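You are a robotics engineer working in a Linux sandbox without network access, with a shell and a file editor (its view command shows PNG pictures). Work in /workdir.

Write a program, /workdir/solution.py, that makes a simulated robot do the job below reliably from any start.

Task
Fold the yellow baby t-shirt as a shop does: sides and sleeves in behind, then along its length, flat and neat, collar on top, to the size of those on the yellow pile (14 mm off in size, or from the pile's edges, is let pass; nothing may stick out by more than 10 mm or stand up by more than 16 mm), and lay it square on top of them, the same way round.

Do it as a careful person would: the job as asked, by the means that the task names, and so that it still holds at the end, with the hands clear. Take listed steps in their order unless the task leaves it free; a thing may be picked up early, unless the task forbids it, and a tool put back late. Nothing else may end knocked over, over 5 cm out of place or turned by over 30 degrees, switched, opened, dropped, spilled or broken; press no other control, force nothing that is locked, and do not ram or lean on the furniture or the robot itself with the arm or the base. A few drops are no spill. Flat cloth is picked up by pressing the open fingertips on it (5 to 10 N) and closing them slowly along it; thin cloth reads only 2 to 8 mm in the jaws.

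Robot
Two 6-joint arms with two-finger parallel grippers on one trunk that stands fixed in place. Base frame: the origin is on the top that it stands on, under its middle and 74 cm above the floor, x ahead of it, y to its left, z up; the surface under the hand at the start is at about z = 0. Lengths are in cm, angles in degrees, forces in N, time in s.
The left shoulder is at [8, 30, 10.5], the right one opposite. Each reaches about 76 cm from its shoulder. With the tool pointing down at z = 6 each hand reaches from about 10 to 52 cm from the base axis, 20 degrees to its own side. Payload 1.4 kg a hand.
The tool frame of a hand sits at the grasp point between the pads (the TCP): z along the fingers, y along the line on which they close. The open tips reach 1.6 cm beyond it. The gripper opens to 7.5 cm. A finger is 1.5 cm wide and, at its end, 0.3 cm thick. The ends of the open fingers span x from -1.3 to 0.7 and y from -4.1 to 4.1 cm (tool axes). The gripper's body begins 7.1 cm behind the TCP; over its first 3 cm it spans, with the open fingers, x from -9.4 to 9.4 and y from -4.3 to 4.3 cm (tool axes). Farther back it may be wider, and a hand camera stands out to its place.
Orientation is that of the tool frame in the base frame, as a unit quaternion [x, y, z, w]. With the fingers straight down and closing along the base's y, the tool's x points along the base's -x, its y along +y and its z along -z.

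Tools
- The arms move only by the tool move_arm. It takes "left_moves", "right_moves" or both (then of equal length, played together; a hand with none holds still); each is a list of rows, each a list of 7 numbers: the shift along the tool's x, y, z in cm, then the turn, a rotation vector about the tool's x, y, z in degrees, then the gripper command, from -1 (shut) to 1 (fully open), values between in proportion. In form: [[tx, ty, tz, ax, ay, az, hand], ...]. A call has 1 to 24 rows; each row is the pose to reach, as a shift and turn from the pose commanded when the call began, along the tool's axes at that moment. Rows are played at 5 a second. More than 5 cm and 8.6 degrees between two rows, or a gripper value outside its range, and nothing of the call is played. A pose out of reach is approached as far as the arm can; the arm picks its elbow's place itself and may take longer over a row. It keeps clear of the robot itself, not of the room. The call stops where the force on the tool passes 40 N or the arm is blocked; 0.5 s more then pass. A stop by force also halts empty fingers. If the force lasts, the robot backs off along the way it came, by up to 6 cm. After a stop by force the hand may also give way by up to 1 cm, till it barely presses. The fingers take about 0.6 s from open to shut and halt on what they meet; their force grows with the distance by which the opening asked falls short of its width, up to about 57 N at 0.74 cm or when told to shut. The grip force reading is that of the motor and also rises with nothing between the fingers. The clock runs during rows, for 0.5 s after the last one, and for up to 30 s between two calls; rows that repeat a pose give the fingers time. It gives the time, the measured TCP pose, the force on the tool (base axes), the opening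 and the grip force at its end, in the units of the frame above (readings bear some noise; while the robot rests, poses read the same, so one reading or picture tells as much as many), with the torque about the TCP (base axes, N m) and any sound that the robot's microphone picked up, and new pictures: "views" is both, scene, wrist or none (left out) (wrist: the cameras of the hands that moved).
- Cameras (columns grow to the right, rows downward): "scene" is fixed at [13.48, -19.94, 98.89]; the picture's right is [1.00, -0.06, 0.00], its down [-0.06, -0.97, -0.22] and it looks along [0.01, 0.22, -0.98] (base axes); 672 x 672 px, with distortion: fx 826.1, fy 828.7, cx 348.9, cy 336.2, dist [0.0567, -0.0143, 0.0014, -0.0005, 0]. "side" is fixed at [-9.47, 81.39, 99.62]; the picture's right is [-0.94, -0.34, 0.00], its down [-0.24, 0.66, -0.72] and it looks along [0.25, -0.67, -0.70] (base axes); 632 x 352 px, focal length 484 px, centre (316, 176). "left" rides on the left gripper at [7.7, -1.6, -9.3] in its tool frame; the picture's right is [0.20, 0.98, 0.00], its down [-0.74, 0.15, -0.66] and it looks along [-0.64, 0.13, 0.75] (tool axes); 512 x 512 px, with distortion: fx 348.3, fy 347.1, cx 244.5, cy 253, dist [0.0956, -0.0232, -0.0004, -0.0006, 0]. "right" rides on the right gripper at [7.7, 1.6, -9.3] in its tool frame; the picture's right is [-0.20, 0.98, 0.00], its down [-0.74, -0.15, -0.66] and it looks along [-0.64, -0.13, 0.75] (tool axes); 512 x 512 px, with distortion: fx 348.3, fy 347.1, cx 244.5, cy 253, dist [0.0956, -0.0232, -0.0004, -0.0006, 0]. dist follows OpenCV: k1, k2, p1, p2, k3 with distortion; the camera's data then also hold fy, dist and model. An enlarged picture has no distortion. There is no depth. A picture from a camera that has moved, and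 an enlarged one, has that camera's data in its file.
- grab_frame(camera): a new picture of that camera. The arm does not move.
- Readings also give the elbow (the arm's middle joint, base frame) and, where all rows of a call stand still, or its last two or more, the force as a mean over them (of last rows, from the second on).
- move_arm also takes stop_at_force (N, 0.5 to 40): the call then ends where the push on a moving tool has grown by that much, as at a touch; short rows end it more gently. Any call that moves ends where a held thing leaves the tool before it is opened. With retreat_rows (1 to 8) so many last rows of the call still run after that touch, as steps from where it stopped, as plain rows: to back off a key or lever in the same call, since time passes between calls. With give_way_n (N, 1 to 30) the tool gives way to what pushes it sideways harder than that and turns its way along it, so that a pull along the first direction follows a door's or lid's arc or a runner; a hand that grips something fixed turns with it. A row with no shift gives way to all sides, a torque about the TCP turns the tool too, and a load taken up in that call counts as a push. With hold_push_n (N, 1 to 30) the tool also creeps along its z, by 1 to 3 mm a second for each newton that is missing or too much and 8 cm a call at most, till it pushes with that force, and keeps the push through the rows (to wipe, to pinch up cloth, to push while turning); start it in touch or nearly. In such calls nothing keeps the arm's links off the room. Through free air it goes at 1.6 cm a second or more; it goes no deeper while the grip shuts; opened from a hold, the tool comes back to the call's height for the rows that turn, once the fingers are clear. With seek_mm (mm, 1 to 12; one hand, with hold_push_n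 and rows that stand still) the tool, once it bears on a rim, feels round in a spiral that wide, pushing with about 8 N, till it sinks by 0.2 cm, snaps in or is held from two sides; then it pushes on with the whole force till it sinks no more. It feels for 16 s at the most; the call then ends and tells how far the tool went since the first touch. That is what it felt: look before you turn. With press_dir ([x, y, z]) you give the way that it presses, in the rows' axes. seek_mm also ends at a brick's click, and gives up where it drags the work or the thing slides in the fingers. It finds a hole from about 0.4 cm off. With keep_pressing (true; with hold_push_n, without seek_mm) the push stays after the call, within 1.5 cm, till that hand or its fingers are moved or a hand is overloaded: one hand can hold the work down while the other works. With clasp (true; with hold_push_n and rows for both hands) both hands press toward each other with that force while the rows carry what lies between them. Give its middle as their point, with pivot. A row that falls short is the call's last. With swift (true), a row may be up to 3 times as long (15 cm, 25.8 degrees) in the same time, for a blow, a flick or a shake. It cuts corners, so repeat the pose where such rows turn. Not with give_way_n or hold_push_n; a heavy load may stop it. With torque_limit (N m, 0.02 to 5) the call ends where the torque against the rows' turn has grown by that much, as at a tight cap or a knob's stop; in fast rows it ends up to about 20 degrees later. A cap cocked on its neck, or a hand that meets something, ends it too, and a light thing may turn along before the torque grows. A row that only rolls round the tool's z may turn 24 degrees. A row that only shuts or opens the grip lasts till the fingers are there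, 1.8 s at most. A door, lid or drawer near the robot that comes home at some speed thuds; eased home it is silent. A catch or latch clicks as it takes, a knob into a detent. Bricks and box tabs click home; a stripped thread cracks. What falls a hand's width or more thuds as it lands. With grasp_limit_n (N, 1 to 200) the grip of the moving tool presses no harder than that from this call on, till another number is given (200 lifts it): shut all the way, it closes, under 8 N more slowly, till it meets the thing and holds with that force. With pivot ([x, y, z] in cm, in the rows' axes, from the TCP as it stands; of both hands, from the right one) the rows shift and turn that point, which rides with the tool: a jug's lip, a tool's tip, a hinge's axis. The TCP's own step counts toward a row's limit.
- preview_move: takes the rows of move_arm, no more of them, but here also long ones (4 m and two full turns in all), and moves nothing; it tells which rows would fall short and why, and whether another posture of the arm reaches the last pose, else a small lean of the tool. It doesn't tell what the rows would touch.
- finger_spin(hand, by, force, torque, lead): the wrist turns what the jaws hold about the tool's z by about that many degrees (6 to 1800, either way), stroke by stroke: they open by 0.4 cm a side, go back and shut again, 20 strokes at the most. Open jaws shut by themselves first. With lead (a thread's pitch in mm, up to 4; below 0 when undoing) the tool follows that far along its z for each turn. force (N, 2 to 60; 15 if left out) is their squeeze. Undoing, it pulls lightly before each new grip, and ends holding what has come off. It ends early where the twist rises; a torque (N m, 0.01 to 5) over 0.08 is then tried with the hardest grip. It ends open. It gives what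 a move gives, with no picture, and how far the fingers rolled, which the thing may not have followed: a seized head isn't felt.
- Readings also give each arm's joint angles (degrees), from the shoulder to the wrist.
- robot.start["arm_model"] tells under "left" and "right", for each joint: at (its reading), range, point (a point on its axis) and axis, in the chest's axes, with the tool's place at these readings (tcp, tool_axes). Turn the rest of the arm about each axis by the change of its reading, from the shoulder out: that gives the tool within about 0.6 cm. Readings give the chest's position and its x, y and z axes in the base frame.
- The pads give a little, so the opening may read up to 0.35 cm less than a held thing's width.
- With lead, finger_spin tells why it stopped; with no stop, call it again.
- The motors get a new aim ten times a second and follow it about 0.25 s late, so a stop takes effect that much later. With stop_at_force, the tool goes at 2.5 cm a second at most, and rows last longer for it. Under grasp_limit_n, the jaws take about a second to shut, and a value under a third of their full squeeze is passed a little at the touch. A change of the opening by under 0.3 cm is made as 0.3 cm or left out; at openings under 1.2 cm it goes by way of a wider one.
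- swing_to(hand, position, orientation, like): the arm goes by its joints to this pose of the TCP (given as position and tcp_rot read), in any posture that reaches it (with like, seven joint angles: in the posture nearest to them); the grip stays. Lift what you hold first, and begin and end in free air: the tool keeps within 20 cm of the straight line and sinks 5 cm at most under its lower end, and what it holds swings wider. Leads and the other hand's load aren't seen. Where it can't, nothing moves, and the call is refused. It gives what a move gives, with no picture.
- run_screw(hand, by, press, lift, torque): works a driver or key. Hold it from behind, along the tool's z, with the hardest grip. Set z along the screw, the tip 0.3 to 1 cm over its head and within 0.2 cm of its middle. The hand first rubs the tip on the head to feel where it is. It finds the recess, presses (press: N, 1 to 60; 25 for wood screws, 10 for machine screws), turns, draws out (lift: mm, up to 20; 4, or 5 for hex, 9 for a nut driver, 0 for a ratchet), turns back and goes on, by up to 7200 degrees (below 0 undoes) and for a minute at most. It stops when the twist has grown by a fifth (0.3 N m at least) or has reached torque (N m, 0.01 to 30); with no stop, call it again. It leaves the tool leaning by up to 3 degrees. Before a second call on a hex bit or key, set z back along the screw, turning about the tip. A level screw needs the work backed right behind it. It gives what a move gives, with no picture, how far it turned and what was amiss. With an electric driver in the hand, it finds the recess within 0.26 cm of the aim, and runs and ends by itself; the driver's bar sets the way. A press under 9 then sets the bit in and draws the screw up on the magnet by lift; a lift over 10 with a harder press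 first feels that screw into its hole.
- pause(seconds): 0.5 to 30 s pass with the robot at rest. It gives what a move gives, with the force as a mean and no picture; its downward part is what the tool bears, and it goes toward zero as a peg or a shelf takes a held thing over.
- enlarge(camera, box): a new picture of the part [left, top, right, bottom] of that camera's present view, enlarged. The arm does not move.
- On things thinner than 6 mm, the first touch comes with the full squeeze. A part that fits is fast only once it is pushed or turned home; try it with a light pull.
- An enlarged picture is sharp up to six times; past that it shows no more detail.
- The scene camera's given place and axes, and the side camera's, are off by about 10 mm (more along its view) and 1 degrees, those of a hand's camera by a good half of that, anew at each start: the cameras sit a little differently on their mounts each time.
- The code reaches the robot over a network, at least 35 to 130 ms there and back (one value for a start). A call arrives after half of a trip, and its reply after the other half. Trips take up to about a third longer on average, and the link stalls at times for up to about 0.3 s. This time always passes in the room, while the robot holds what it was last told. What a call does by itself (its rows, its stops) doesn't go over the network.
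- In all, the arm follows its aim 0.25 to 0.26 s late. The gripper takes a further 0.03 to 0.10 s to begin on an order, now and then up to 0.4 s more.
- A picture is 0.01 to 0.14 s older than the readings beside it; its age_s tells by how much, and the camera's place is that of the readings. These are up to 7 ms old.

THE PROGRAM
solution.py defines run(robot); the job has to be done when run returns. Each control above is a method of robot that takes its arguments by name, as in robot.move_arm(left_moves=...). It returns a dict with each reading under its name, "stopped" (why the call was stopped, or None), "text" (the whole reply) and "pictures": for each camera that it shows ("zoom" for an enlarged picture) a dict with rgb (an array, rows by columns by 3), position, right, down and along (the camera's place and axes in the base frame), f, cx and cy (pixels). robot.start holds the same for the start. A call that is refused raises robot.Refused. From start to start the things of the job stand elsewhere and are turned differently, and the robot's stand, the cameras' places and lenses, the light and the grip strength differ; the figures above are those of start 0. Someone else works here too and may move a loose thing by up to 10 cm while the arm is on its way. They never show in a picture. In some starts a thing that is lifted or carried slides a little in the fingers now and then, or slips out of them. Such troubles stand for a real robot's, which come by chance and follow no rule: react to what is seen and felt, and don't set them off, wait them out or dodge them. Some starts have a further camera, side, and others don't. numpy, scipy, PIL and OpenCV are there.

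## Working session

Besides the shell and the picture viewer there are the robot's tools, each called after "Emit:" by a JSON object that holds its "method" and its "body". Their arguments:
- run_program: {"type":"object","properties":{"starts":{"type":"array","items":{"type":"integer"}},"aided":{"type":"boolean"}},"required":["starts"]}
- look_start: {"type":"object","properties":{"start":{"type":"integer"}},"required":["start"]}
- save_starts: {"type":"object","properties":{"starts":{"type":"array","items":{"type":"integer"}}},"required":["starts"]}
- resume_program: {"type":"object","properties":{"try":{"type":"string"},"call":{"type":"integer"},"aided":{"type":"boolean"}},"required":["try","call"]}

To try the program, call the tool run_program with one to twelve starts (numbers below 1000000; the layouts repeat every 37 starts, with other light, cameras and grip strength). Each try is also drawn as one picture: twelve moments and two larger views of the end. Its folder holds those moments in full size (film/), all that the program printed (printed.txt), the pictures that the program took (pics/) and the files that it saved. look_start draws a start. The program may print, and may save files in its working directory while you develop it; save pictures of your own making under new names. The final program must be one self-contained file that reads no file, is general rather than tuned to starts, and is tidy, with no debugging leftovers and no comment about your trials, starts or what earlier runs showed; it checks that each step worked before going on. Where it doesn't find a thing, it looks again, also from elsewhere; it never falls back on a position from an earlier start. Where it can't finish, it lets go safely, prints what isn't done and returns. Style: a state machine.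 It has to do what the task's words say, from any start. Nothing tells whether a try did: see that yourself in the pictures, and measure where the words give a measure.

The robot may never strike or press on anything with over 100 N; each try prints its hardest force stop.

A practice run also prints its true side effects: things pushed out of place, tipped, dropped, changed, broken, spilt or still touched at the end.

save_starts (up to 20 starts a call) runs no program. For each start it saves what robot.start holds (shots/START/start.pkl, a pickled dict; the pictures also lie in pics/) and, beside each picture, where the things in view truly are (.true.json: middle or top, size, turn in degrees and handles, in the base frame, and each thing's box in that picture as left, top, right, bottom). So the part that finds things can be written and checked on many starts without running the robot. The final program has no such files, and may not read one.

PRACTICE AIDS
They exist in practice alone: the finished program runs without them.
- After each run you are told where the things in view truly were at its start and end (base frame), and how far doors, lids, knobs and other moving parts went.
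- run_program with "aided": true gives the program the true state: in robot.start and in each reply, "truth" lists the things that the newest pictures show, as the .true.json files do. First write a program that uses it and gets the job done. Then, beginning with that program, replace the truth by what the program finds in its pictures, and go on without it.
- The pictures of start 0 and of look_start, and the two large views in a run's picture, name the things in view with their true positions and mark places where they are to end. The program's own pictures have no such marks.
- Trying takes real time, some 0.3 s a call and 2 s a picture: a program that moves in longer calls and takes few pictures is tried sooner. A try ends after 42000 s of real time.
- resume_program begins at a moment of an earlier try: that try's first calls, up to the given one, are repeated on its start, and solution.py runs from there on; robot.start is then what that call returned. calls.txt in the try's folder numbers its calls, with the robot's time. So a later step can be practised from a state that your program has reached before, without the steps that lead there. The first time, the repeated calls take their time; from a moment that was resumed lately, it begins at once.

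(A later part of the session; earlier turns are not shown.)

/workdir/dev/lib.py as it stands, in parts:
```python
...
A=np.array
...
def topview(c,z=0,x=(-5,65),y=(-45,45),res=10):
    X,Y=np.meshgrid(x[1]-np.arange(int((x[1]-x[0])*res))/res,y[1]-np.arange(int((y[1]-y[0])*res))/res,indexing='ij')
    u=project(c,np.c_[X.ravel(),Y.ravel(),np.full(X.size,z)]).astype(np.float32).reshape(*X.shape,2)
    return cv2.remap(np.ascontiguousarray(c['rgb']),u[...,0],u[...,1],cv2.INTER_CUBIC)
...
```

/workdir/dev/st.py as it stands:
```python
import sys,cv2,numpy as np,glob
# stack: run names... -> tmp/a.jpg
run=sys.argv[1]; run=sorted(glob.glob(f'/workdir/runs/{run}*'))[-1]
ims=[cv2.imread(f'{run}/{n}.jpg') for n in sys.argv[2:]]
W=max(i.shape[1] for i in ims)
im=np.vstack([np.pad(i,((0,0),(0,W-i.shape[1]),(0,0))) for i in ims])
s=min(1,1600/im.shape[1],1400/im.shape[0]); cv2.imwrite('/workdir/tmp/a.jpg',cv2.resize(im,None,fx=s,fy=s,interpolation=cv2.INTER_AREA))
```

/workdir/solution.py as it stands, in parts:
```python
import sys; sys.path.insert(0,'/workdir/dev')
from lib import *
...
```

Emit:
{"method": "run_program", "body": {"starts": [0,4,2,3,10,14], "aided": true}}

```text
start 0: the program ran to its end; ended at 25 s after 21 calls; force stops 0; side effects: none; picture: runs/005_start0/film.png
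truly, at the start (base frame, cm): yellow baby t-shirt middle [20.5, 1.5, 1.7], its own corners (two of the hem, then the upper outer ends) [[21.0, 5.8, 0.2], [18.4, 2.6, 0.2], [28.9, -4.2, 0.2], [13.4, -1.0, 1.2]], the middle of its top edge [16.7, 9.4, 0.3], 35% lying open; folded baby t-shirt middle [22.5, -26.2, 5.0], turned -89.0 degrees; folded baby t-shirt middle [22.9, -26.9, 3.0], turned -88.0 degrees; folded baby t-shirt middle [23.2, -26.4, 1.0], turned -91.0 degrees; aloe sample pack middle [5.5, 54.5, 1.2], turned -86.0 degrees
truly, at the end (base frame, cm): yellow baby t-shirt middle [22.0, 11.6, 0.8], its own corners (two of the hem, then the upper outer ends) [[36.5, 23.1, 0.2], [33.6, -2.0, 1.2], [18.0, -6.0, 1.0], [15.2, 25.2, 0.1]], the middle of its top edge [25.5, 11.3, 0.6], 61% lying open; folded baby t-shirt middle [22.5, -26.2, 5.0], turned -89.0 degrees; folded baby t-shirt middle [22.9, -26.9, 3.0], turned -88.0 degrees; folded baby t-shirt middle [23.2, -26.4, 1.0], turned -91.0 degrees; rose sample pack middle [15.0, 54.5, 1.2], turned -95.0 degrees; aloe sample pack middle [5.5, 54.5, 1.2], turned -86.0 degrees
/workdir/runs/005_start0 1798782133.426291
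{'right': (array([32. , -3.6]), np.float64(40.0), 0), 'left': (array([11.6, -0.7]), np.float64(0.0), 0)} {'right': np.float64(130.0), 'left': np.float64(-90.0)}
above t=4.4 w=6 | l [11.71 -0.66  4.29] d=[0.1 0.  0.3] o=3.7 | r [32.09 -3.39  4.26] d=[0.1 0.2 0.3] o=3.7 
down t=5.4 w=15 | l [11.68 -0.64  2.12] d=[0.1 0.1 1.1] o=3.7 | r [32.01 -3.43  2.28] d=[0.  0.2 1.3] o=3.7 
close t=11.7 w=86 | l [11.98 -0.58  2.15] d=[0.4 0.1 1.2] o=0.72 | r [32.   -3.48  2.18] d=[0.  0.1 1.2] o=0.2 
lift t=15.2 w=127 | l [39.81 23.84 35.57] d=[-0.2 -0.2 -0.4] o=0.47 | r [39.64 -7.9  35.94] d=[-0.4  0.1 -0.1] o=0.2 
   truth c {'centre': [40.9, 9.9, 27.8], 'top_z': 38.1, 'own_corners': [[45.5, 19.9, 14.0], [41.1, -2.5, 15.5], [42.1, -6.7, 34.2], [40.3, 22.0, 34.3]], 'neck': [40.4, 10.4, 24.6], 'lies_open': 0.19}
w36 t=16.3 w=142 | l [40.09 25.49 35.56] d=[ 0.1 -0.5 -0.4] o=0.47 | r [39.93 -9.45 35.72] d=[-0.1  0.6 -0.3] o=0.2 
w38 t=17.2 w=150 | l [40.12 26.   35.52] d=[ 0.1 -1.  -0.5] o=0.47 | r [ 39.83 -10.07  35.81] d=[-0.2  0.9 -0.2] o=0.2 
   truth d {'centre': [40.6, 10.0, 29.1], 'top_z': 37.8, 'own_corners': [[42.2, 20.6, 14.3], [39.1, -2.2, 16.6], [42.8, -7.7, 34.3], [40.4, 24.4, 34.5]], 'neck': [40.8, 9.9, 26.4], 'lies_open': 0.19}
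lay t=21.0 w=185 | l [17.58 25.7   3.96] d=[ 0.6 -0.3 -0. ] o=0.45 | r [17.09 -9.07  4.06] d=[0.1 0.9 0.1] o=0.2 
open t=22.0 w=190 | l [17.51 25.79  3.89] d=[ 0.5 -0.2 -0.1] o=3.75 | r [17.05 -9.35  4.06] d=[0.1 0.7 0.1] o=3.7 
away t=24.7 w=195 | l [34.87 39.92 13.89] d=[-0.1 -0.1 -0.1] o=3.75 | r [ 34.71 -40.01  13.96] d=[-0.3 -0.  -0. ] o=3.7 
   truth e {'centre': [22.0, 11.6, 0.8], 'top_z': 3.3, 'own_corners': [[36.5, 23.1, 0.2], [33.6, -2.0, 1.2], [18.0, -6.0, 1.0], [15.2, 25.2, 0.1]], 'neck': [25.5, 11.3, 0.6], 'lies_open': 0.61}

start 4: the program ran to its end; ended at 25 s after 20 calls; force stops 0; side effects: none; picture: runs/005_start4/film.png
truly, at the start (base frame, cm): yellow baby t-shirt middle [19.4, -1.1, 1.7], its own corners (two of the hem, then the upper outer ends) [[20.6, 3.1, 0.2], [17.5, 0.3, 0.2], [26.6, -8.2, 0.2], [11.9, -2.3, 1.2]], the middle of its top edge [17.0, 7.4, 0.3], 35% lying open; folded baby t-shirt middle [24.2, -21.5, 5.0], turned -120.0 degrees; folded baby t-shirt middle [23.9, -22.5, 3.0], turned -119.0 degrees; folded baby t-shirt middle [24.7, -22.1, 1.0], turned -122.0 degrees; camomile sample pack middle [24.5, 54.5, 1.2], turned -88.0 degrees; aloe sample pack middle [5.5, 54.5, 1.2], turned -86.0 degrees
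truly, at the end (base frame, cm): yellow baby t-shirt middle [21.7, 6.9, 0.8], its own corners (two of the hem, then the upper outer ends) [[34.1, 15.6, 0.2], [28.2, -5.5, 0.2], [17.7, -7.3, 1.1], [15.6, 23.0, 0.1]], the middle of its top edge [28.0, 9.2, 0.6], 53% lying open; camomile sample pack middle [24.5, 54.5, 1.2], turned -88.0 degrees; folded baby t-shirt middle [24.2, -21.5, 5.0], turned -120.0 degrees; folded baby t-shirt middle [23.9, -22.5, 3.0], turned -119.0 degrees; folded baby t-shirt middle [24.7, -22.1, 1.0], turned -122.0 degrees; rose sample pack middle [15.0, 54.5, 1.2], turned -95.0 degrees; aloe sample pack middle [5.5, 54.5, 1.2], turned -86.0 degrees; teal sample box inner wall middle [15.0, 68.2, 0.2], turned to -0.0 degrees (shut 90.0, open 0.0); teal sample box wall top middle [15.0, 70.9, 0.2], turned to -0.0 degrees (shut 90.0, open 0.0); teal sample box front wall middle [15.0, 73.7, 0.2], turned to -0.0 degrees (shut 90.0, open 0.0)
truly, parts that move: teal sample box inner wall turns from 90 (shut) to 0 (open) degrees: -0 at the start, -0 to -0 on the way, -0 at the end; teal sample box right front ear turns from 90 (shut) to 0 (open) degrees: -0 at the start, -0 to -0 on the way, -0 at the end; teal sample box wall top turns from 90 (shut) to 0 (open) degrees: -0 at the start, -0 to -0 on the way, -0 at the end; teal sample box front wall turns from 90 (shut) to 0 (open) degrees: -0 at the start, -0 to -0 on the way, -0 at the end
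/workdir/runs/005_start4 1798782135.348765
{'right': (array([27.93898125, -9.23941852]), np.float64(29.80050260577666), -0.2), 'left': (array([10.19750187, -1.67833992]), np.float64(-10.19949739422334), 0)} {'right': np.float64(119.80050260577667), 'left': np.float64(-100.19949739422333)}
above t=4.5 w=9 | l [10.1  -1.7   4.23] d=[-0.1 -0.   0.2] o=3.71 | r [28.13 -9.1   4.37] d=[0.2 0.1 0.4] o=3.01 
down t=5.5 w=18 | l [10.18 -1.77  2.28] d=[-0.  -0.1  1.3] o=3.67 | r [27.98 -9.23  1.74] d=[0.  0.  0.7] o=3.01 
close t=12.2 w=87 | l [10.54 -1.77  2.23] d=[ 0.3 -0.1  1.2] o=0.35 | r [28.03 -9.28  1.77] d=[ 0.1 -0.   0.8] o=0.28 
lift t=15.7 w=128 | l [39.91 23.69 35.79] d=[-0.1 -0.3 -0.2] o=0.35 | r [39.75 -7.61 35.58] d=[-0.2  0.4 -0.4] o=0.24 
   truth c {'centre': [40.5, 7.2, 31.5], 'top_z': 38.4, 'own_corners': [[38.7, 14.5, 17.8], [36.1, -4.3, 23.8], [40.9, -4.9, 35.0], [38.7, 22.9, 35.2]], 'neck': [40.4, 8.8, 25.2], 'lies_open': 0.19}
w36 t=16.8 w=144 | l [40.14 24.74 35.8 ] d=[ 0.1 -1.3 -0.2] o=0.32 | r [39.78 -8.84 35.44] d=[-0.2  1.2 -0.6] o=0.24 
   truth d {'centre': [40.5, 7.1, 31.6], 'top_z': 38.1, 'own_corners': [[39.5, 14.6, 18.5], [36.6, -6.0, 23.4], [41.0, -6.1, 34.8], [38.9, 24.0, 35.2]], 'neck': [40.3, 8.9, 25.7], 'lies_open': 0.17}
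lay t=20.9 w=185 | l [17.41 24.24  4.16] d=[ 0.4 -0.8  0.2] o=0.32 | r [17.08 -8.48  3.87] d=[ 0.1  0.5 -0.1] o=0.24 
open t=22.2 w=193 | l [17.43 24.32  4.16] d=[ 0.4 -0.7  0.2] o=3.74 | r [17.05 -8.69  3.77] d=[ 0.1  0.3 -0.2] o=3.74 
away t=25.1 w=201 | l [34.75 40.22 14.12] d=[-0.2  0.2  0.1] o=3.74 | r [ 34.86 -39.91  14.11] d=[-0.1  0.1  0.1] o=3.74 
   truth e {'centre': [21.7, 6.9, 0.8], 'top_z': 3.1, 'own_corners': [[34.1, 15.6, 0.2], [28.2, -5.5, 0.2], [17.7, -7.3, 1.1], [15.6, 23.0, 0.1]], 'neck': [28.0, 9.2, 0.6], 'lies_open': 0.53}

start 2: the program ran to its end; ended at 28 s after 29 calls; force stops 0; side effects: none; picture: runs/005_start2/film.png
truly, at the start (base frame, cm): yellow baby t-shirt middle [17.6, 3.3, 1.7], its own corners (two of the hem, then the upper outer ends) [[20.8, 6.2, 0.2], [16.8, 5.5, 0.2], [20.2, -6.5, 0.2], [10.6, 6.1, 1.2]], the middle of its top edge [20.0, 11.7, 0.3], 35% lying open; folded baby t-shirt middle [23.2, -32.2, 5.0], turned -67.0 degrees; folded baby t-shirt middle [23.6, -32.5, 3.0], turned -66.0 degrees; folded baby t-shirt middle [23.9, -31.6, 1.0], turned -68.0 degrees; camomile sample pack middle [24.5, 54.5, 1.2], turned -88.0 degrees; aloe sample pack middle [5.5, 54.5, 1.2], turned -86.0 degrees
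truly, at the end (base frame, cm): yellow baby t-shirt middle [17.6, 3.3, 1.7], its own corners (two of the hem, then the upper outer ends) [[20.8, 6.2, 0.2], [16.8, 5.5, 0.2], [20.2, -6.5, 0.2], [10.6, 6.1, 1.2]], the middle of its top edge [20.0, 11.7, 0.3], 35% lying open; folded baby t-shirt middle [23.2, -32.2, 5.0], turned -67.0 degrees; folded baby t-shirt middle [23.6, -32.5, 3.0], turned -66.0 degrees; folded baby t-shirt middle [23.9, -31.6, 1.0], turned -68.0 degrees; camomile sample pack middle [24.5, 54.5, 1.2], turned -88.0 degrees; rose sample pack middle [15.0, 54.5, 1.2], turned -95.0 degrees; aloe sample pack middle [5.5, 54.5, 1.2], turned -86.0 degrees; teal sample box right front ear middle [27.6, 73.6, 0.2], turned to -0.0 degrees (shut 90.0, open 0.0); teal sample box inner wall middle [15.0, 68.2, 0.2], turned to -0.0 degrees (shut 90.0, open 0.0); teal sample box wall top middle [15.0, 70.9, 0.2], turned to -0.0 degrees (shut 90.0, open 0.0); teal sample box front wall middle [15.0, 73.7, 0.2], turned to -0.0 degrees (shut 90.0, open 0.0)
truly, parts that move: teal sample box inner wall turns from 90 (shut) to 0 (open) degrees: -0 at the start, -0 to -0 on the way, -0 at the end; teal sample box wall top turns from 90 (shut) to 0 (open) degrees: -0 at the start, -0 to -0 on the way, -0 at the end; teal sample box front wall turns from 90 (shut) to 0 (open) degrees: -0 at the start, -0 to -0 on the way, -0 at the end; teal sample box right front ear turns from 90 (shut) to 0 (open) degrees: -0 at the start, -0 to -0 on the way, -0 at the end; teal sample box left front ear turns from 90 (shut) to 0 (open) degrees: -0 at the start, -0 to -0 on the way, -0 at the end
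.1  2.1] o=3.3 
   !! left hand out of reach, approached as far as the arm can: row 1 (row 1: the arm would meet the robot's body; short by 1.4 cm and 0.0 degrees)
close t=7.1 w=21 | l [9.16 7.94 5.4 ] d=[-0.3  0.5  0.1] o=0.0 | r [22.84 -7.54  3.07] d=[-0.  -0.1 -0.1] o=0.0 
lift t=10.9 w=24 | l [39.79 23.98 35.72] d=[-0.2 -0.  -0.3] o=0.0 | r [39.86 -7.98 35.66] d=[-0.1  0.  -0.3] o=0.0 
   truth c {'centre': [17.6, 3.3, 1.7], 'top_z': 5.2, 'own_corners': [[20.8, 6.2, 0.2], [16.8, 5.5, 0.2], [20.2, -6.5, 0.2], [10.6, 6.1, 1.2]], 'neck': [20.0, 11.7, 0.3], 'lies_open': 0.35}
w36 t=12.2 w=27 | l [39.95 25.93 35.85] d=[-0.  -0.1 -0.1] o=0.0 | r [40.06 -9.68 35.64] d=[ 0.1  0.3 -0.4] o=0.0 
w38 t=13.0 w=28 | l [39.99 26.86 35.81] d=[-0.  -0.1 -0.2] o=0.0 | r [ 40.09 -10.74  35.81] d=[ 0.1  0.3 -0.2] o=0.0 
w40 t=13.8 w=29 | l [40.03 27.84 35.82] d=[ 0.  -0.2 -0.2] o=0.0 | r [ 40.01 -11.82  35.72] d=[ 0.   0.2 -0.3] o=0.0 
w42 t=14.6 w=29 | l [39.96 28.81 35.75] d=[-0.  -0.2 -0.2] o=0.0 | r [ 40.07 -12.76  35.9 ] d=[ 0.1  0.2 -0.1] o=0.0 
w44 t=15.4 w=30 | l [39.96 29.95 35.79] d=[-0.  -0.1 -0.2] o=0.0 | r [ 40.05 -13.69  35.79] d=[ 0.   0.3 -0.2] o=0.0 
w46 t=16.2 w=31 | l [40.05 30.93 35.9 ] d=[ 0.  -0.1 -0.1] o=0.0 | r [ 40.07 -14.73  35.88] d=[ 0.1  0.3 -0.1] o=0.0 
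w48 t=17.1 w=32 | l [40.04 31.94 35.8 ] d=[ 0.  -0.1 -0.2] o=0.0 | r [ 40.01 -15.83  35.76] d=[ 0.   0.2 -0.2] o=0.0 
w50 t=18.1 w=33 | l [39.95 33.   35.72] d=[-0.   0.  -0.3] o=0.0 | r [ 40.08 -16.74  35.9 ] d=[ 0.1  0.3 -0.1] o=0.0 
w52 t=18.9 w=33 | l [39.94 33.89 35.8 ] d=[-0.1 -0.1 -0.2] o=0.0 | r [ 40.07 -17.83  35.8 ] d=[ 0.1  0.2 -0.2] o=0.0 
w54 t=19.7 w=34 | l [39.91 34.97 35.88] d=[-0.1 -0.  -0.1] o=0.0 | r [ 40.14 -18.83  35.83] d=[ 0.1  0.2 -0.2] o=0.0 
   truth d {'centre': [17.6, 3.3, 1.7], 'top_z': 5.2, 'own_corners': [[20.8, 6.2, 0.2], [16.8, 5.5, 0.2], [20.2, -6.5, 0.2], [10.6, 6.1, 1.2]], 'neck': [20.0, 11.7, 0.3], 'lies_open': 0.35}
lay t=23.8 w=39 | l [17.39 34.13  3.87] d=[ 0.4  0.1 -0.1] o=0.0 | r [ 17.18 -18.04   3.9 ] d=[ 0.2 -0.  -0.1] o=0.0 
open t=25.0 w=40 | l [17.27 34.05  3.87] d=[ 0.3  0.  -0.1] o=3.79 | r [ 17.11 -18.12   3.89] d=[ 0.1 -0.1 -0.1] o=3.79 
away t=27.8 w=42 | l [34.91 39.85 13.84] d=[-0.1 -0.1 -0.2] o=3.79 | r [ 34.81 -39.95  13.85] d=[-0.2  0.  -0.2] o=3.79 
   truth e {'centre': [17.6, 3.3, 1.7], 'top_z': 5.2, 'own_corners': [[20.8, 6.2, 0.2], [16.8, 5.5, 0.2], [20.2, -6.5, 0.2], [10.6, 6.1, 1.2]], 'neck': [20.0, 11.7, 0.3], 'lies_open': 0.35}

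start 3: the program ran to its end; ended at 21 s after 29 calls; force stops 0; side effects: none; picture: runs/005_start3/film.png
truly, at the start (base frame, cm): yellow baby t-shirt middle [23.9, 11.0, 1.7], its own corners (two of the hem, then the upper outer ends) [[22.2, 7.0, 0.2], [25.6, 9.3, 0.2], [17.5, 18.8, 0.2], [31.5, 11.3, 1.2]], the middle of its top edge [25.3, 2.3, 0.3], 35% lying open; folded baby t-shirt middle [33.9, 40.0, 5.0], turned 125.0 degrees; aloe sample pack middle [39.5, -39.5, 1.2], turned 94.0 degrees; folded baby t-shirt middle [33.5, 40.7, 3.0], turned 126.0 degrees; folded baby t-shirt middle [33.3, 39.9, 1.0], turned 123.0 degrees; rose sample pack middle [30.0, -39.5, 1.2], turned 85.0 degrees
truly, at the end (base frame, cm): yellow baby t-shirt middle [23.9, 11.0, 1.7], its own corners (two of the hem, then the upper outer ends) [[22.2, 7.0, 0.2], [25.6, 9.3, 0.2], [17.5, 18.8, 0.2], [31.5, 11.3, 1.2]], the middle of its top edge [25.3, 2.3, 0.3], 35% lying open; folded baby t-shirt middle [33.9, 40.0, 5.0], turned 125.0 degrees; folded baby t-shirt middle [33.5, 40.7, 3.0], turned 126.0 degrees; camomile sample pack middle [20.5, -39.5, 1.2], turned 92.0 degrees; folded baby t-shirt middle [33.3, 39.9, 1.0], turned 123.0 degrees; rose sample pack middle [30.0, -39.5, 1.2], turned 85.0 degrees; aloe sample pack middle [39.5, -39.5, 1.2], turned 94.0 degrees
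5] d=[-0.1  0.2  0. ] o=0.0 | r [ 21.8  -17.59  35.87] d=[-0.2  0.4 -0.1] o=0.0 
w38 t=10.8 w=12 | l [21.87 19.   36.31] d=[-0.1  0.   0.3] o=0.0 | r [ 21.93 -18.67  35.94] d=[-0.1  0.3 -0.1] o=0.0 
w40 t=11.8 w=12 | l [21.85 20.01 36.25] d=[-0.1  0.   0.2] o=0.0 | r [ 21.97 -19.65  35.92] d=[-0.   0.4 -0.1] o=0.0 
w42 t=12.6 w=13 | l [22.01 20.88 36.15] d=[ 0.  -0.1  0.1] o=0.0 | r [ 22.   -20.77  36.05] d=[0.  0.2 0. ] o=0.0 
w44 t=13.5 w=14 | l [21.97 21.8  36.27] d=[-0.  -0.2  0.3] o=0.0 | r [ 22.05 -21.73  36.08] d=[0.1 0.3 0.1] o=0.0 
w46 t=14.4 w=15 | l [21.93 22.92 36.12] d=[-0.1 -0.1  0.1] o=0.0 | r [ 21.98 -22.78  36.07] d=[-0.   0.2  0.1] o=0.0 
w48 t=15.3 w=15 | l [21.89 23.96 36.26] d=[-0.1 -0.   0.3] o=0.0 | r [ 22.03 -23.75  35.98] d=[ 0.   0.2 -0. ] o=0.0 
w50 t=16.1 w=16 | l [21.9  24.94 36.17] d=[-0.1 -0.1  0.2] o=0.0 | r [ 22.07 -24.68  36.03] d=[0.1 0.3 0. ] o=0.0 
w52 t=16.9 w=17 | l [21.9  25.94 36.2 ] d=[-0.1 -0.1  0.2] o=0.0 | r [ 22.05 -25.69  36.06] d=[0.1 0.3 0.1] o=0.0 
w54 t=17.6 w=17 | l [21.88 26.98 36.17] d=[-0.1 -0.   0.2] o=0.0 | r [ 22.03 -26.58  36.05] d=[0.  0.4 0. ] o=0.0 
   truth d {'centre': [23.9, 11.0, 1.7], 'top_z': 5.2, 'own_corners': [[22.2, 7.0, 0.2], [25.6, 9.3, 0.2], [17.5, 18.8, 0.2], [31.5, 11.3, 1.2]], 'neck': [25.3, 2.3, 0.3], 'lies_open': 0.35}
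lay STOP t=19.0 w=21 | l [21.66 27.03 35.97] d=[-20.3   1.   32. ] o=0.0 | r [ 21.88 -26.57  35.88] d=[-20.1  -0.6  31.9] o=0.0 
   !! left hand out of reach, approached as far as the arm can: row 1 (row 1: joint 4 at its end (1 is at the shoulder); short by 3.0 cm and 5.0 degrees)
   !! right hand out of reach, approached as far as the arm can: row 1 (row 1: joint 4 at its end (1 is at the shoulder); short by 3.0 cm and 5.0 degrees)
open t=20.1 w=22 | l [21.66 27.02 35.97] d=[ 0. -0.  0.] o=3.8 | r [ 21.88 -26.47  35.93] d=[0.  0.1 0. ] o=3.8 
away STOP t=21.1 w=23 | l [21.87 27.38 36.93] d=[-13.1 -12.6  22.9] o=3.8 | r [ 22.05 -26.93  36.65] d=[-13.   13.1  22.6] o=3.8 
   !! left hand out of reach, approached as far as the arm can: row 1 (row 1: joint 4 at its end (1 is at the shoulder); short by 3.2 cm and 0.0 degrees)
   !! right hand out of reach, approached as far as the arm can: row 1 (row 1: joint 4 at its end (1 is at the shoulder); short by 3.1 cm and 0.0 degrees)
   truth e {'centre': [23.9, 11.0, 1.7], 'top_z': 5.2, 'own_corners': [[22.2, 7.0, 0.2], [25.6, 9.3, 0.2], [17.5, 18.8, 0.2], [31.5, 11.3, 1.2]], 'neck': [25.3, 2.3, 0.3], 'lies_open': 0.35}

start 10: the program ran to its end; ended at 17 s after 23 calls; force stops 0; side effects: none; picture: runs/005_start10/film.png
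truly, at the start (base frame, cm): yellow baby t-shirt middle [20.5, 4.6, 1.7], its own corners (two of the hem, then the upper outer ends) [[19.6, 0.4, 0.2], [22.5, 3.3, 0.2], [12.7, 11.1, 0.2], [27.9, 6.4, 1.2]], the middle of its top edge [23.5, -3.6, 0.3], 35% lying open; folded baby t-shirt middle [28.6, 26.8, 5.0], turned 58.0 degrees; folded baby t-shirt middle [28.9, 27.7, 3.0], turned 59.0 degrees; folded baby t-shirt middle [28.2, 27.3, 1.0], turned 57.0 degrees; aloe sample pack middle [34.5, -49.5, 1.2], turned 94.0 degrees; rose sample pack middle [25.0, -49.5, 1.2], turned 85.0 degrees; camomile sample pack middle [15.5, -49.5, 1.2], turned 92.0 degrees; teal sample box inner wall middle [25.0, -63.2, 0.2], turned to -0.0 degrees (shut 90.0, open 0.0); teal sample box left front ear middle [37.6, -68.6, 0.2], turned to -0.0 degrees (shut 90.0, open 0.0); teal sample box wall top middle [25.0, -65.9, 0.2], turned to -0.0 degrees (shut 90.0, open 0.0); teal sample box front wall middle [25.0, -68.7, 0.2], turned to -0.0 degrees (shut 90.0, open 0.0)
truly, at the end (base frame, cm): yellow baby t-shirt middle [15.9, -11.6, 1.7], its own corners (two of the hem, then the upper outer ends) [[15.7, -14.5, 0.2], [19.0, 2.0, 0.2], [16.9, 4.3, 1.1], [19.0, -28.6, 0.3]], the middle of its top edge [11.3, -11.8, 0.2], 32% lying open; folded baby t-shirt middle [28.6, 26.8, 5.0], turned 58.0 degrees; folded baby t-shirt middle [28.9, 27.7, 3.0], turned 59.0 degrees; folded baby t-shirt middle [28.2, 27.3, 1.0], turned 57.0 degrees; camomile sample pack middle [15.5, -49.5, 1.2], turned 92.0 degrees; rose sample pack middle [25.0, -49.5, 1.2], turned 85.0 degrees
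truly, parts that move: teal sample box inner wall turns from 90 (shut) to 0 (open) degrees: -0 at the start, -0 to -0 on the way, -0 at the end; teal sample box left front ear turns from 90 (shut) to 0 (open) degrees: -0 at the start, -0 to -0 on the way, -0 at the end; teal sample box wall top turns from 90 (shut) to 0 (open) degrees: -0 at the start, -0 to -0 on the way, -0 at the end; teal sample box front wall turns from 90 (shut) to 0 (open) degrees: -0 at the start, -0 to -0 on the way, -0 at the end
joint 4 at its end (1 is at the shoulder); short by 3.2 cm and 7.0 degrees)
down t=5.0 w=11 | l [11.43 12.27  2.02] d=[0.1 0.2 1. ] o=2.97 | r [29.96  5.45  2.55] d=[ 0.4 -0.5  1.5] o=3.7 
close t=7.2 w=39 | l [11.04 11.99  2.04] d=[-0.3 -0.1  1. ] o=0.2 | r [29.98  5.68  2.29] d=[ 0.4 -0.2  1.3] o=0.46 
lift STOP t=8.4 w=51 | l [10.97 12.07 10.84] d=[-11.   -3.9 -25.2] o=0.2 | r [29.94  5.59  8.27] d=[  7.9  21.6 -27.7] o=0.46 
   !! right hand out of reach, approached as far as the arm can: row 3 (row 3: joint 4 at its end (1 is at the shoulder); short by 2.5 cm and 0.0 degrees)
   truth c {'centre': [19.4, 6.3, 4.3], 'top_z': 11.9, 'own_corners': [[17.3, 2.6, 0.4], [18.5, 5.9, 0.2], [12.2, 10.5, 9.4], [29.1, 7.1, 4.5]], 'neck': [22.1, -1.2, 0.3], 'lies_open': 0.29}
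w36 t=11.3 w=76 | l [21.79 17.7  36.  ] d=[-0.2 -0.3  0. ] o=0.2 | r [ 21.65 -17.65  35.49] d=[-0.4  0.4 -0.5] o=0.43 
w38 t=12.1 w=81 | l [21.82 18.59 36.24] d=[-0.2 -0.4  0.2] o=0.2 | r [ 21.74 -18.55  35.53] d=[-0.3  0.4 -0.5] o=0.43 
w40 t=12.9 w=88 | l [21.84 19.39 36.3 ] d=[-0.2 -0.6  0.3] o=0.2 | r [ 21.72 -19.33  35.81] d=[-0.3  0.7 -0.2] o=0.43 
w42 t=13.7 w=94 | l [21.88 19.96 36.54] d=[-0.1 -1.   0.5] o=0.2 | r [ 21.76 -20.12  35.85] d=[-0.2  0.9 -0.1] o=0.43 
   truth d {'centre': [23.1, -2.2, 30.2], 'top_z': 38.4, 'own_corners': [[23.3, -13.7, 15.4], [24.6, 9.7, 16.6], [22.3, 17.5, 36.9], [24.1, -18.4, 36.2]], 'neck': [23.1, -1.8, 28.5], 'lies_open': 0.19}
lay STOP t=15.2 w=111 | l [15.22 19.49 31.08] d=[-26.8  -0.5  27.1] o=0.2 | r [ 14.32 -19.6   30.14] d=[-27.7   0.4  26.1] o=0.43 
   !! left hand out of reach, approached as far as the arm can: row 3 (row 3: joint 4 at its end (1 is at the shoulder); short by 1.2 cm and 2.0 degrees)
open t=16.4 w=118 | l [15.18 19.81 31.01] d=[-0.   0.3 -0.1] o=3.8 | r [ 14.23 -19.61  30.2 ] d=[-0.1 -0.   0.1] o=3.73 
away STOP t=17.2 w=121 | l [15.21 19.95 31.05] d=[-19.8 -20.   17. ] o=3.8 | r [ 14.23 -19.61  30.2 ] d=[-20.8  20.4  16.2] o=3.73 
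   !! left hand out of reach, approached as far as the arm can: row 1 (row 1: joint 4 at its end (1 is at the shoulder); short by 4.1 cm and 0.0 degrees)
   !! right hand out of reach, approached as far as the arm can: row 1 (row 1: joint 4 at its end (1 is at the shoulder); short by 4.1 cm and 0.0 degrees)
   truth e {'centre': [15.9, -11.6, 1.7], 'top_z': 5.9, 'own_corners': [[15.7, -14.5, 0.2], [19.0, 2.0, 0.2], [16.9, 4.3, 1.1], [19.0, -28.6, 0.3]], 'neck': [11.3, -11.8, 0.2], 'lies_open': 0.32}

start 14: the program ran to its end; ended at 24 s after 29 calls; force stops 0; side effects: none; picture: runs/005_start14/film.png
truly, at the start (base frame, cm): yellow baby t-shirt middle [29.6, 6.1, 1.7], its own corners (two of the hem, then the upper outer ends) [[26.2, 3.5, 0.2], [30.3, 3.8, 0.2], [27.9, 16.1, 0.2], [36.4, 2.7, 1.2]], the middle of its top edge [26.5, -2.1, 0.3], 35% lying open; folded baby t-shirt middle [34.0, 40.0, 5.0], turned 84.0 degrees; folded baby t-shirt middle [33.9, 41.1, 3.0], turned 85.0 degrees; folded baby t-shirt middle [33.4, 40.8, 1.0], turned 82.0 degrees; aloe sample pack middle [39.5, -44.5, 1.2], turned 94.0 degrees; rose sample pack middle [30.0, -44.5, 1.2], turned 85.0 degrees; camomile sample pack middle [20.5, -44.5, 1.2], turned 92.0 degrees; teal sample box inner wall middle [30.0, -58.2, 0.2], turned to -0.0 degrees (shut 90.0, open 0.0); teal sample box wall top middle [30.0, -60.9, 0.2], turned to -0.0 degrees (shut 90.0, open 0.0); teal sample box left front ear middle [42.6, -63.6, 0.2], turned to -0.0 degrees (shut 90.0, open 0.0); teal sample box front wall middle [30.0, -63.7, 0.2], turned to -0.0 degrees (shut 90.0, open 0.0)
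truly, at the end (base frame, cm): yellow baby t-shirt middle [23.3, 25.6, 2.6], its own corners (two of the hem, then the upper outer ends) [[21.6, 24.7, 0.2], [19.1, 22.8, 1.3], [20.7, 14.8, 0.5], [24.9, 27.7, 0.1]], the middle of its top edge [23.1, 22.1, 0.2], 23% lying open; folded baby t-shirt middle [34.0, 40.0, 5.0], turned 84.0 degrees; camomile sample pack middle [20.5, -44.5, 1.2], turned 92.0 degrees; folded baby t-shirt middle [33.9, 41.1, 3.0], turned 85.0 degrees; rose sample pack middle [30.0, -44.5, 1.2], turned 85.0 degrees; folded baby t-shirt middle [33.4, 40.8, 1.0], turned 82.0 degrees; aloe sample pack middle [39.5, -44.5, 1.2], turned 94.0 degrees
truly, parts that move: teal sample box inner wall turns from 90 (shut) to 0 (open) degrees: -0 at the start, -0 to -0 on the way, -0 at the end; teal sample box wall top turns from 90 (shut) to 0 (open) degrees: -0 at the start, -0 to -0 on the way, -0 at the end; teal sample box left front ear turns from 90 (shut) to 0 (open) degrees: -0 at the start, -0 to -0 on the way, -0 at the end; teal sample box front wall turns from 90 (shut) to 0 (open) degrees: -0 at the start, -0 to -0 on the way, -0 at the end
=0.0 
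w40 t=13.3 w=85 | l [21.8  20.08 36.02] d=[-0.2  0.1  0. ] o=0.27 | r [ 22.4  -19.67  37.52] d=[0.4 0.3 1.5] o=0.0 
w42 t=14.1 w=89 | l [21.66 21.19 36.14] d=[-0.3  0.2  0.1] o=0.27 | r [ 22.32 -20.62  37.45] d=[0.3 0.4 1.5] o=0.0 
w44 t=15.0 w=94 | l [21.78 22.01 35.93] d=[-0.2  0.  -0.1] o=0.27 | r [ 22.25 -21.7   37.56] d=[0.2 0.3 1.6] o=0.0 
w46 t=15.8 w=102 | l [21.72 22.96 35.99] d=[-0.3 -0.  -0. ] o=0.27 | r [ 22.33 -22.56  37.47] d=[0.3 0.4 1.5] o=0.0 
w48 t=16.6 w=108 | l [21.77 24.08 36.03] d=[-0.2  0.1  0. ] o=0.27 | r [ 22.26 -23.75  37.58] d=[0.3 0.2 1.6] o=0.0 
w50 STOP t=17.7 w=116 | l [21.72 25.1  36.14] d=[-0.3  0.1  0.1] o=0.27 | r [ 22.38 -24.07  37.53] d=[0.4 0.9 1.5] o=0.0 
   !! right hand out of reach, approached as far as the arm can: row 1 (row 1: joint 4 at its end (1 is at the shoulder); short by 0.7 cm and 2.0 degrees)
w52 t=18.7 w=124 | l [22.01 26.08 35.85] d=[ 0.   0.1 -0.1] o=0.27 | r [ 21.86 -26.01  36.05] d=[-0.1 -0.   0. ] o=0.0 
w54 t=19.8 w=132 | l [22.12 27.01 35.91] d=[ 0.1  0.  -0.1] o=0.27 | r [ 21.99 -26.97  36.12] d=[-0.   0.   0.1] o=0.0 
   truth d {'centre': [23.0, 27.4, 16.8], 'top_z': 38.3, 'own_corners': [[21.1, 24.8, 0.2], [19.2, 23.2, 13.7], [24.4, 24.1, 37.1], [25.3, 27.8, 0.4]], 'neck': [22.9, 22.8, 16.9], 'lies_open': 0.12}
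lay STOP t=21.3 w=146 | l [21.47 27.09 35.21] d=[-20.5   1.1  31.2] o=0.27 | r [ 21.61 -26.97  35.7 ] d=[-20.4  -1.   31.7] o=0.0 
   !! left hand out of reach, approached as far as the arm can: row 1 (row 1: joint 4 at its end (1 is at the shoulder); short by 2.3 cm and 4.0 degrees)
   !! right hand out of reach, approached as far as the arm can: row 1 (row 1: joint 4 at its end (1 is at the shoulder); short by 2.6 cm and 5.0 degrees)
open t=22.3 w=151 | l [21.4  27.14 35.17] d=[-0.1  0.1 -0. ] o=3.76 | r [ 21.58 -26.97  35.65] d=[-0.   0.  -0.1] o=3.8 
away STOP t=23.1 w=155 | l [21.48 27.24 35.54] d=[-13.5 -12.8  21.5] o=3.76 | r [ 21.75 -27.36  36.54] d=[-13.2  12.6  22.5] o=3.8 
   !! left hand out of reach, approached as far as the arm can: row 1 (row 1: joint 4 at its end (1 is at the shoulder); short by 3.6 cm and 0.0 degrees)
   !! right hand out of reach, approached as far as the arm can: row 1 (row 1: joint 4 at its end (1 is at the shoulder); short by 3.2 cm and 0.0 degrees)
   truth e {'centre': [23.3, 25.6, 2.6], 'top_z': 8.8, 'own_corners': [[21.6, 24.7, 0.2], [19.1, 22.8, 1.3], [20.7, 14.8, 0.5], [24.9, 27.7, 0.1]], 'neck': [23.1, 22.1, 0.2], 'lies_open': 0.23}
```

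```bash
cd /workdir; python3 dev/st.py 005_start0 b d e; grep '!!' runs/005_start2/printed.txt | head -3
```

```text
   !! left hand out of reach, approached as far as the arm can: row 18 (row 18: the arm would meet the robot's body; short by 1.1 cm and 0.0 degrees)
   !! left hand out of reach, approached as far as the arm can: row 1 (row 1: the arm would meet the robot's body; short by 1.4 cm and 0.0 degrees)
```

View /workdir/tmp/a.jpg

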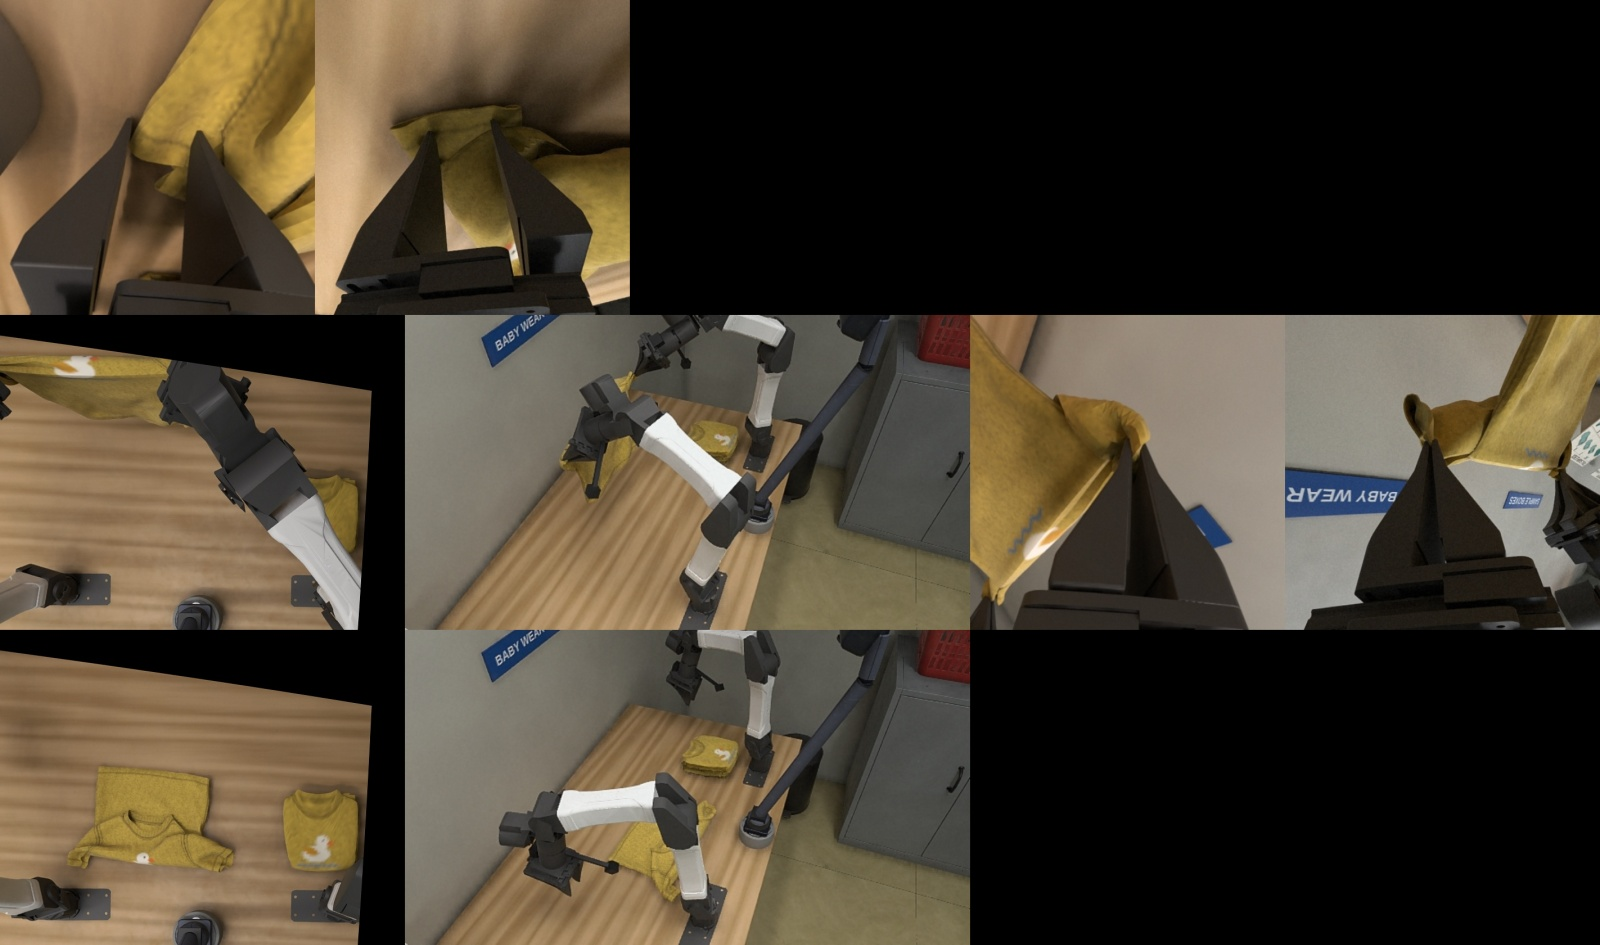

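```bash
cd /workdir; cat > dev/tv.py <<'E'
import sys,cv2,numpy as np,glob,json
sys.path.insert(0,'/workdir/dev')
from lib import *
def load(f):
    c=json.load(open(f[:-4]+'.json')); c={k:(A(v) if isinstance(v,list) else v) for k,v in c.items()}; c['rgb']=cv2.imread(f)[...,::-1]; return c
def grid(im,x,y,res):
    im=im.copy()
    for X in range(int(np.ceil(x[0]/10))*10,int(x[1]),10):
        cv2.putText(im,str(X),(0,int((x[1]-X)*res)),0,.4,(255,255,255),1)
        for Y in range(int(np.ceil(y[0]/10))*10,int(y[1]),10):
            cv2.drawMarker(im,(int((y[1]-Y)*res),int((x[1]-X)*res)),(0,0,255),0,6)
            cv2.putText(im,str(Y),(int((y[1]-Y)*res),10),0,.4,(255,255,255),1)
    return im
if __name__=='__main__':
    ims=[]
    for r in sys.argv[1:]:
        f=sorted(glob.glob(f'/workdir/runs/{r}/pics/*scene.png'))[-1]
        x,y,res=(0,50),(-20,35),14
        ims.append(grid(topview(load(f),0,x,y,res),x,y,res))
    cv2.imwrite('/workdir/tmp/a.jpg',np.hstack(ims)[...,::-1])
E
python3 dev/tv.py 005_start0 005_start4
```

```text
(no output)
```

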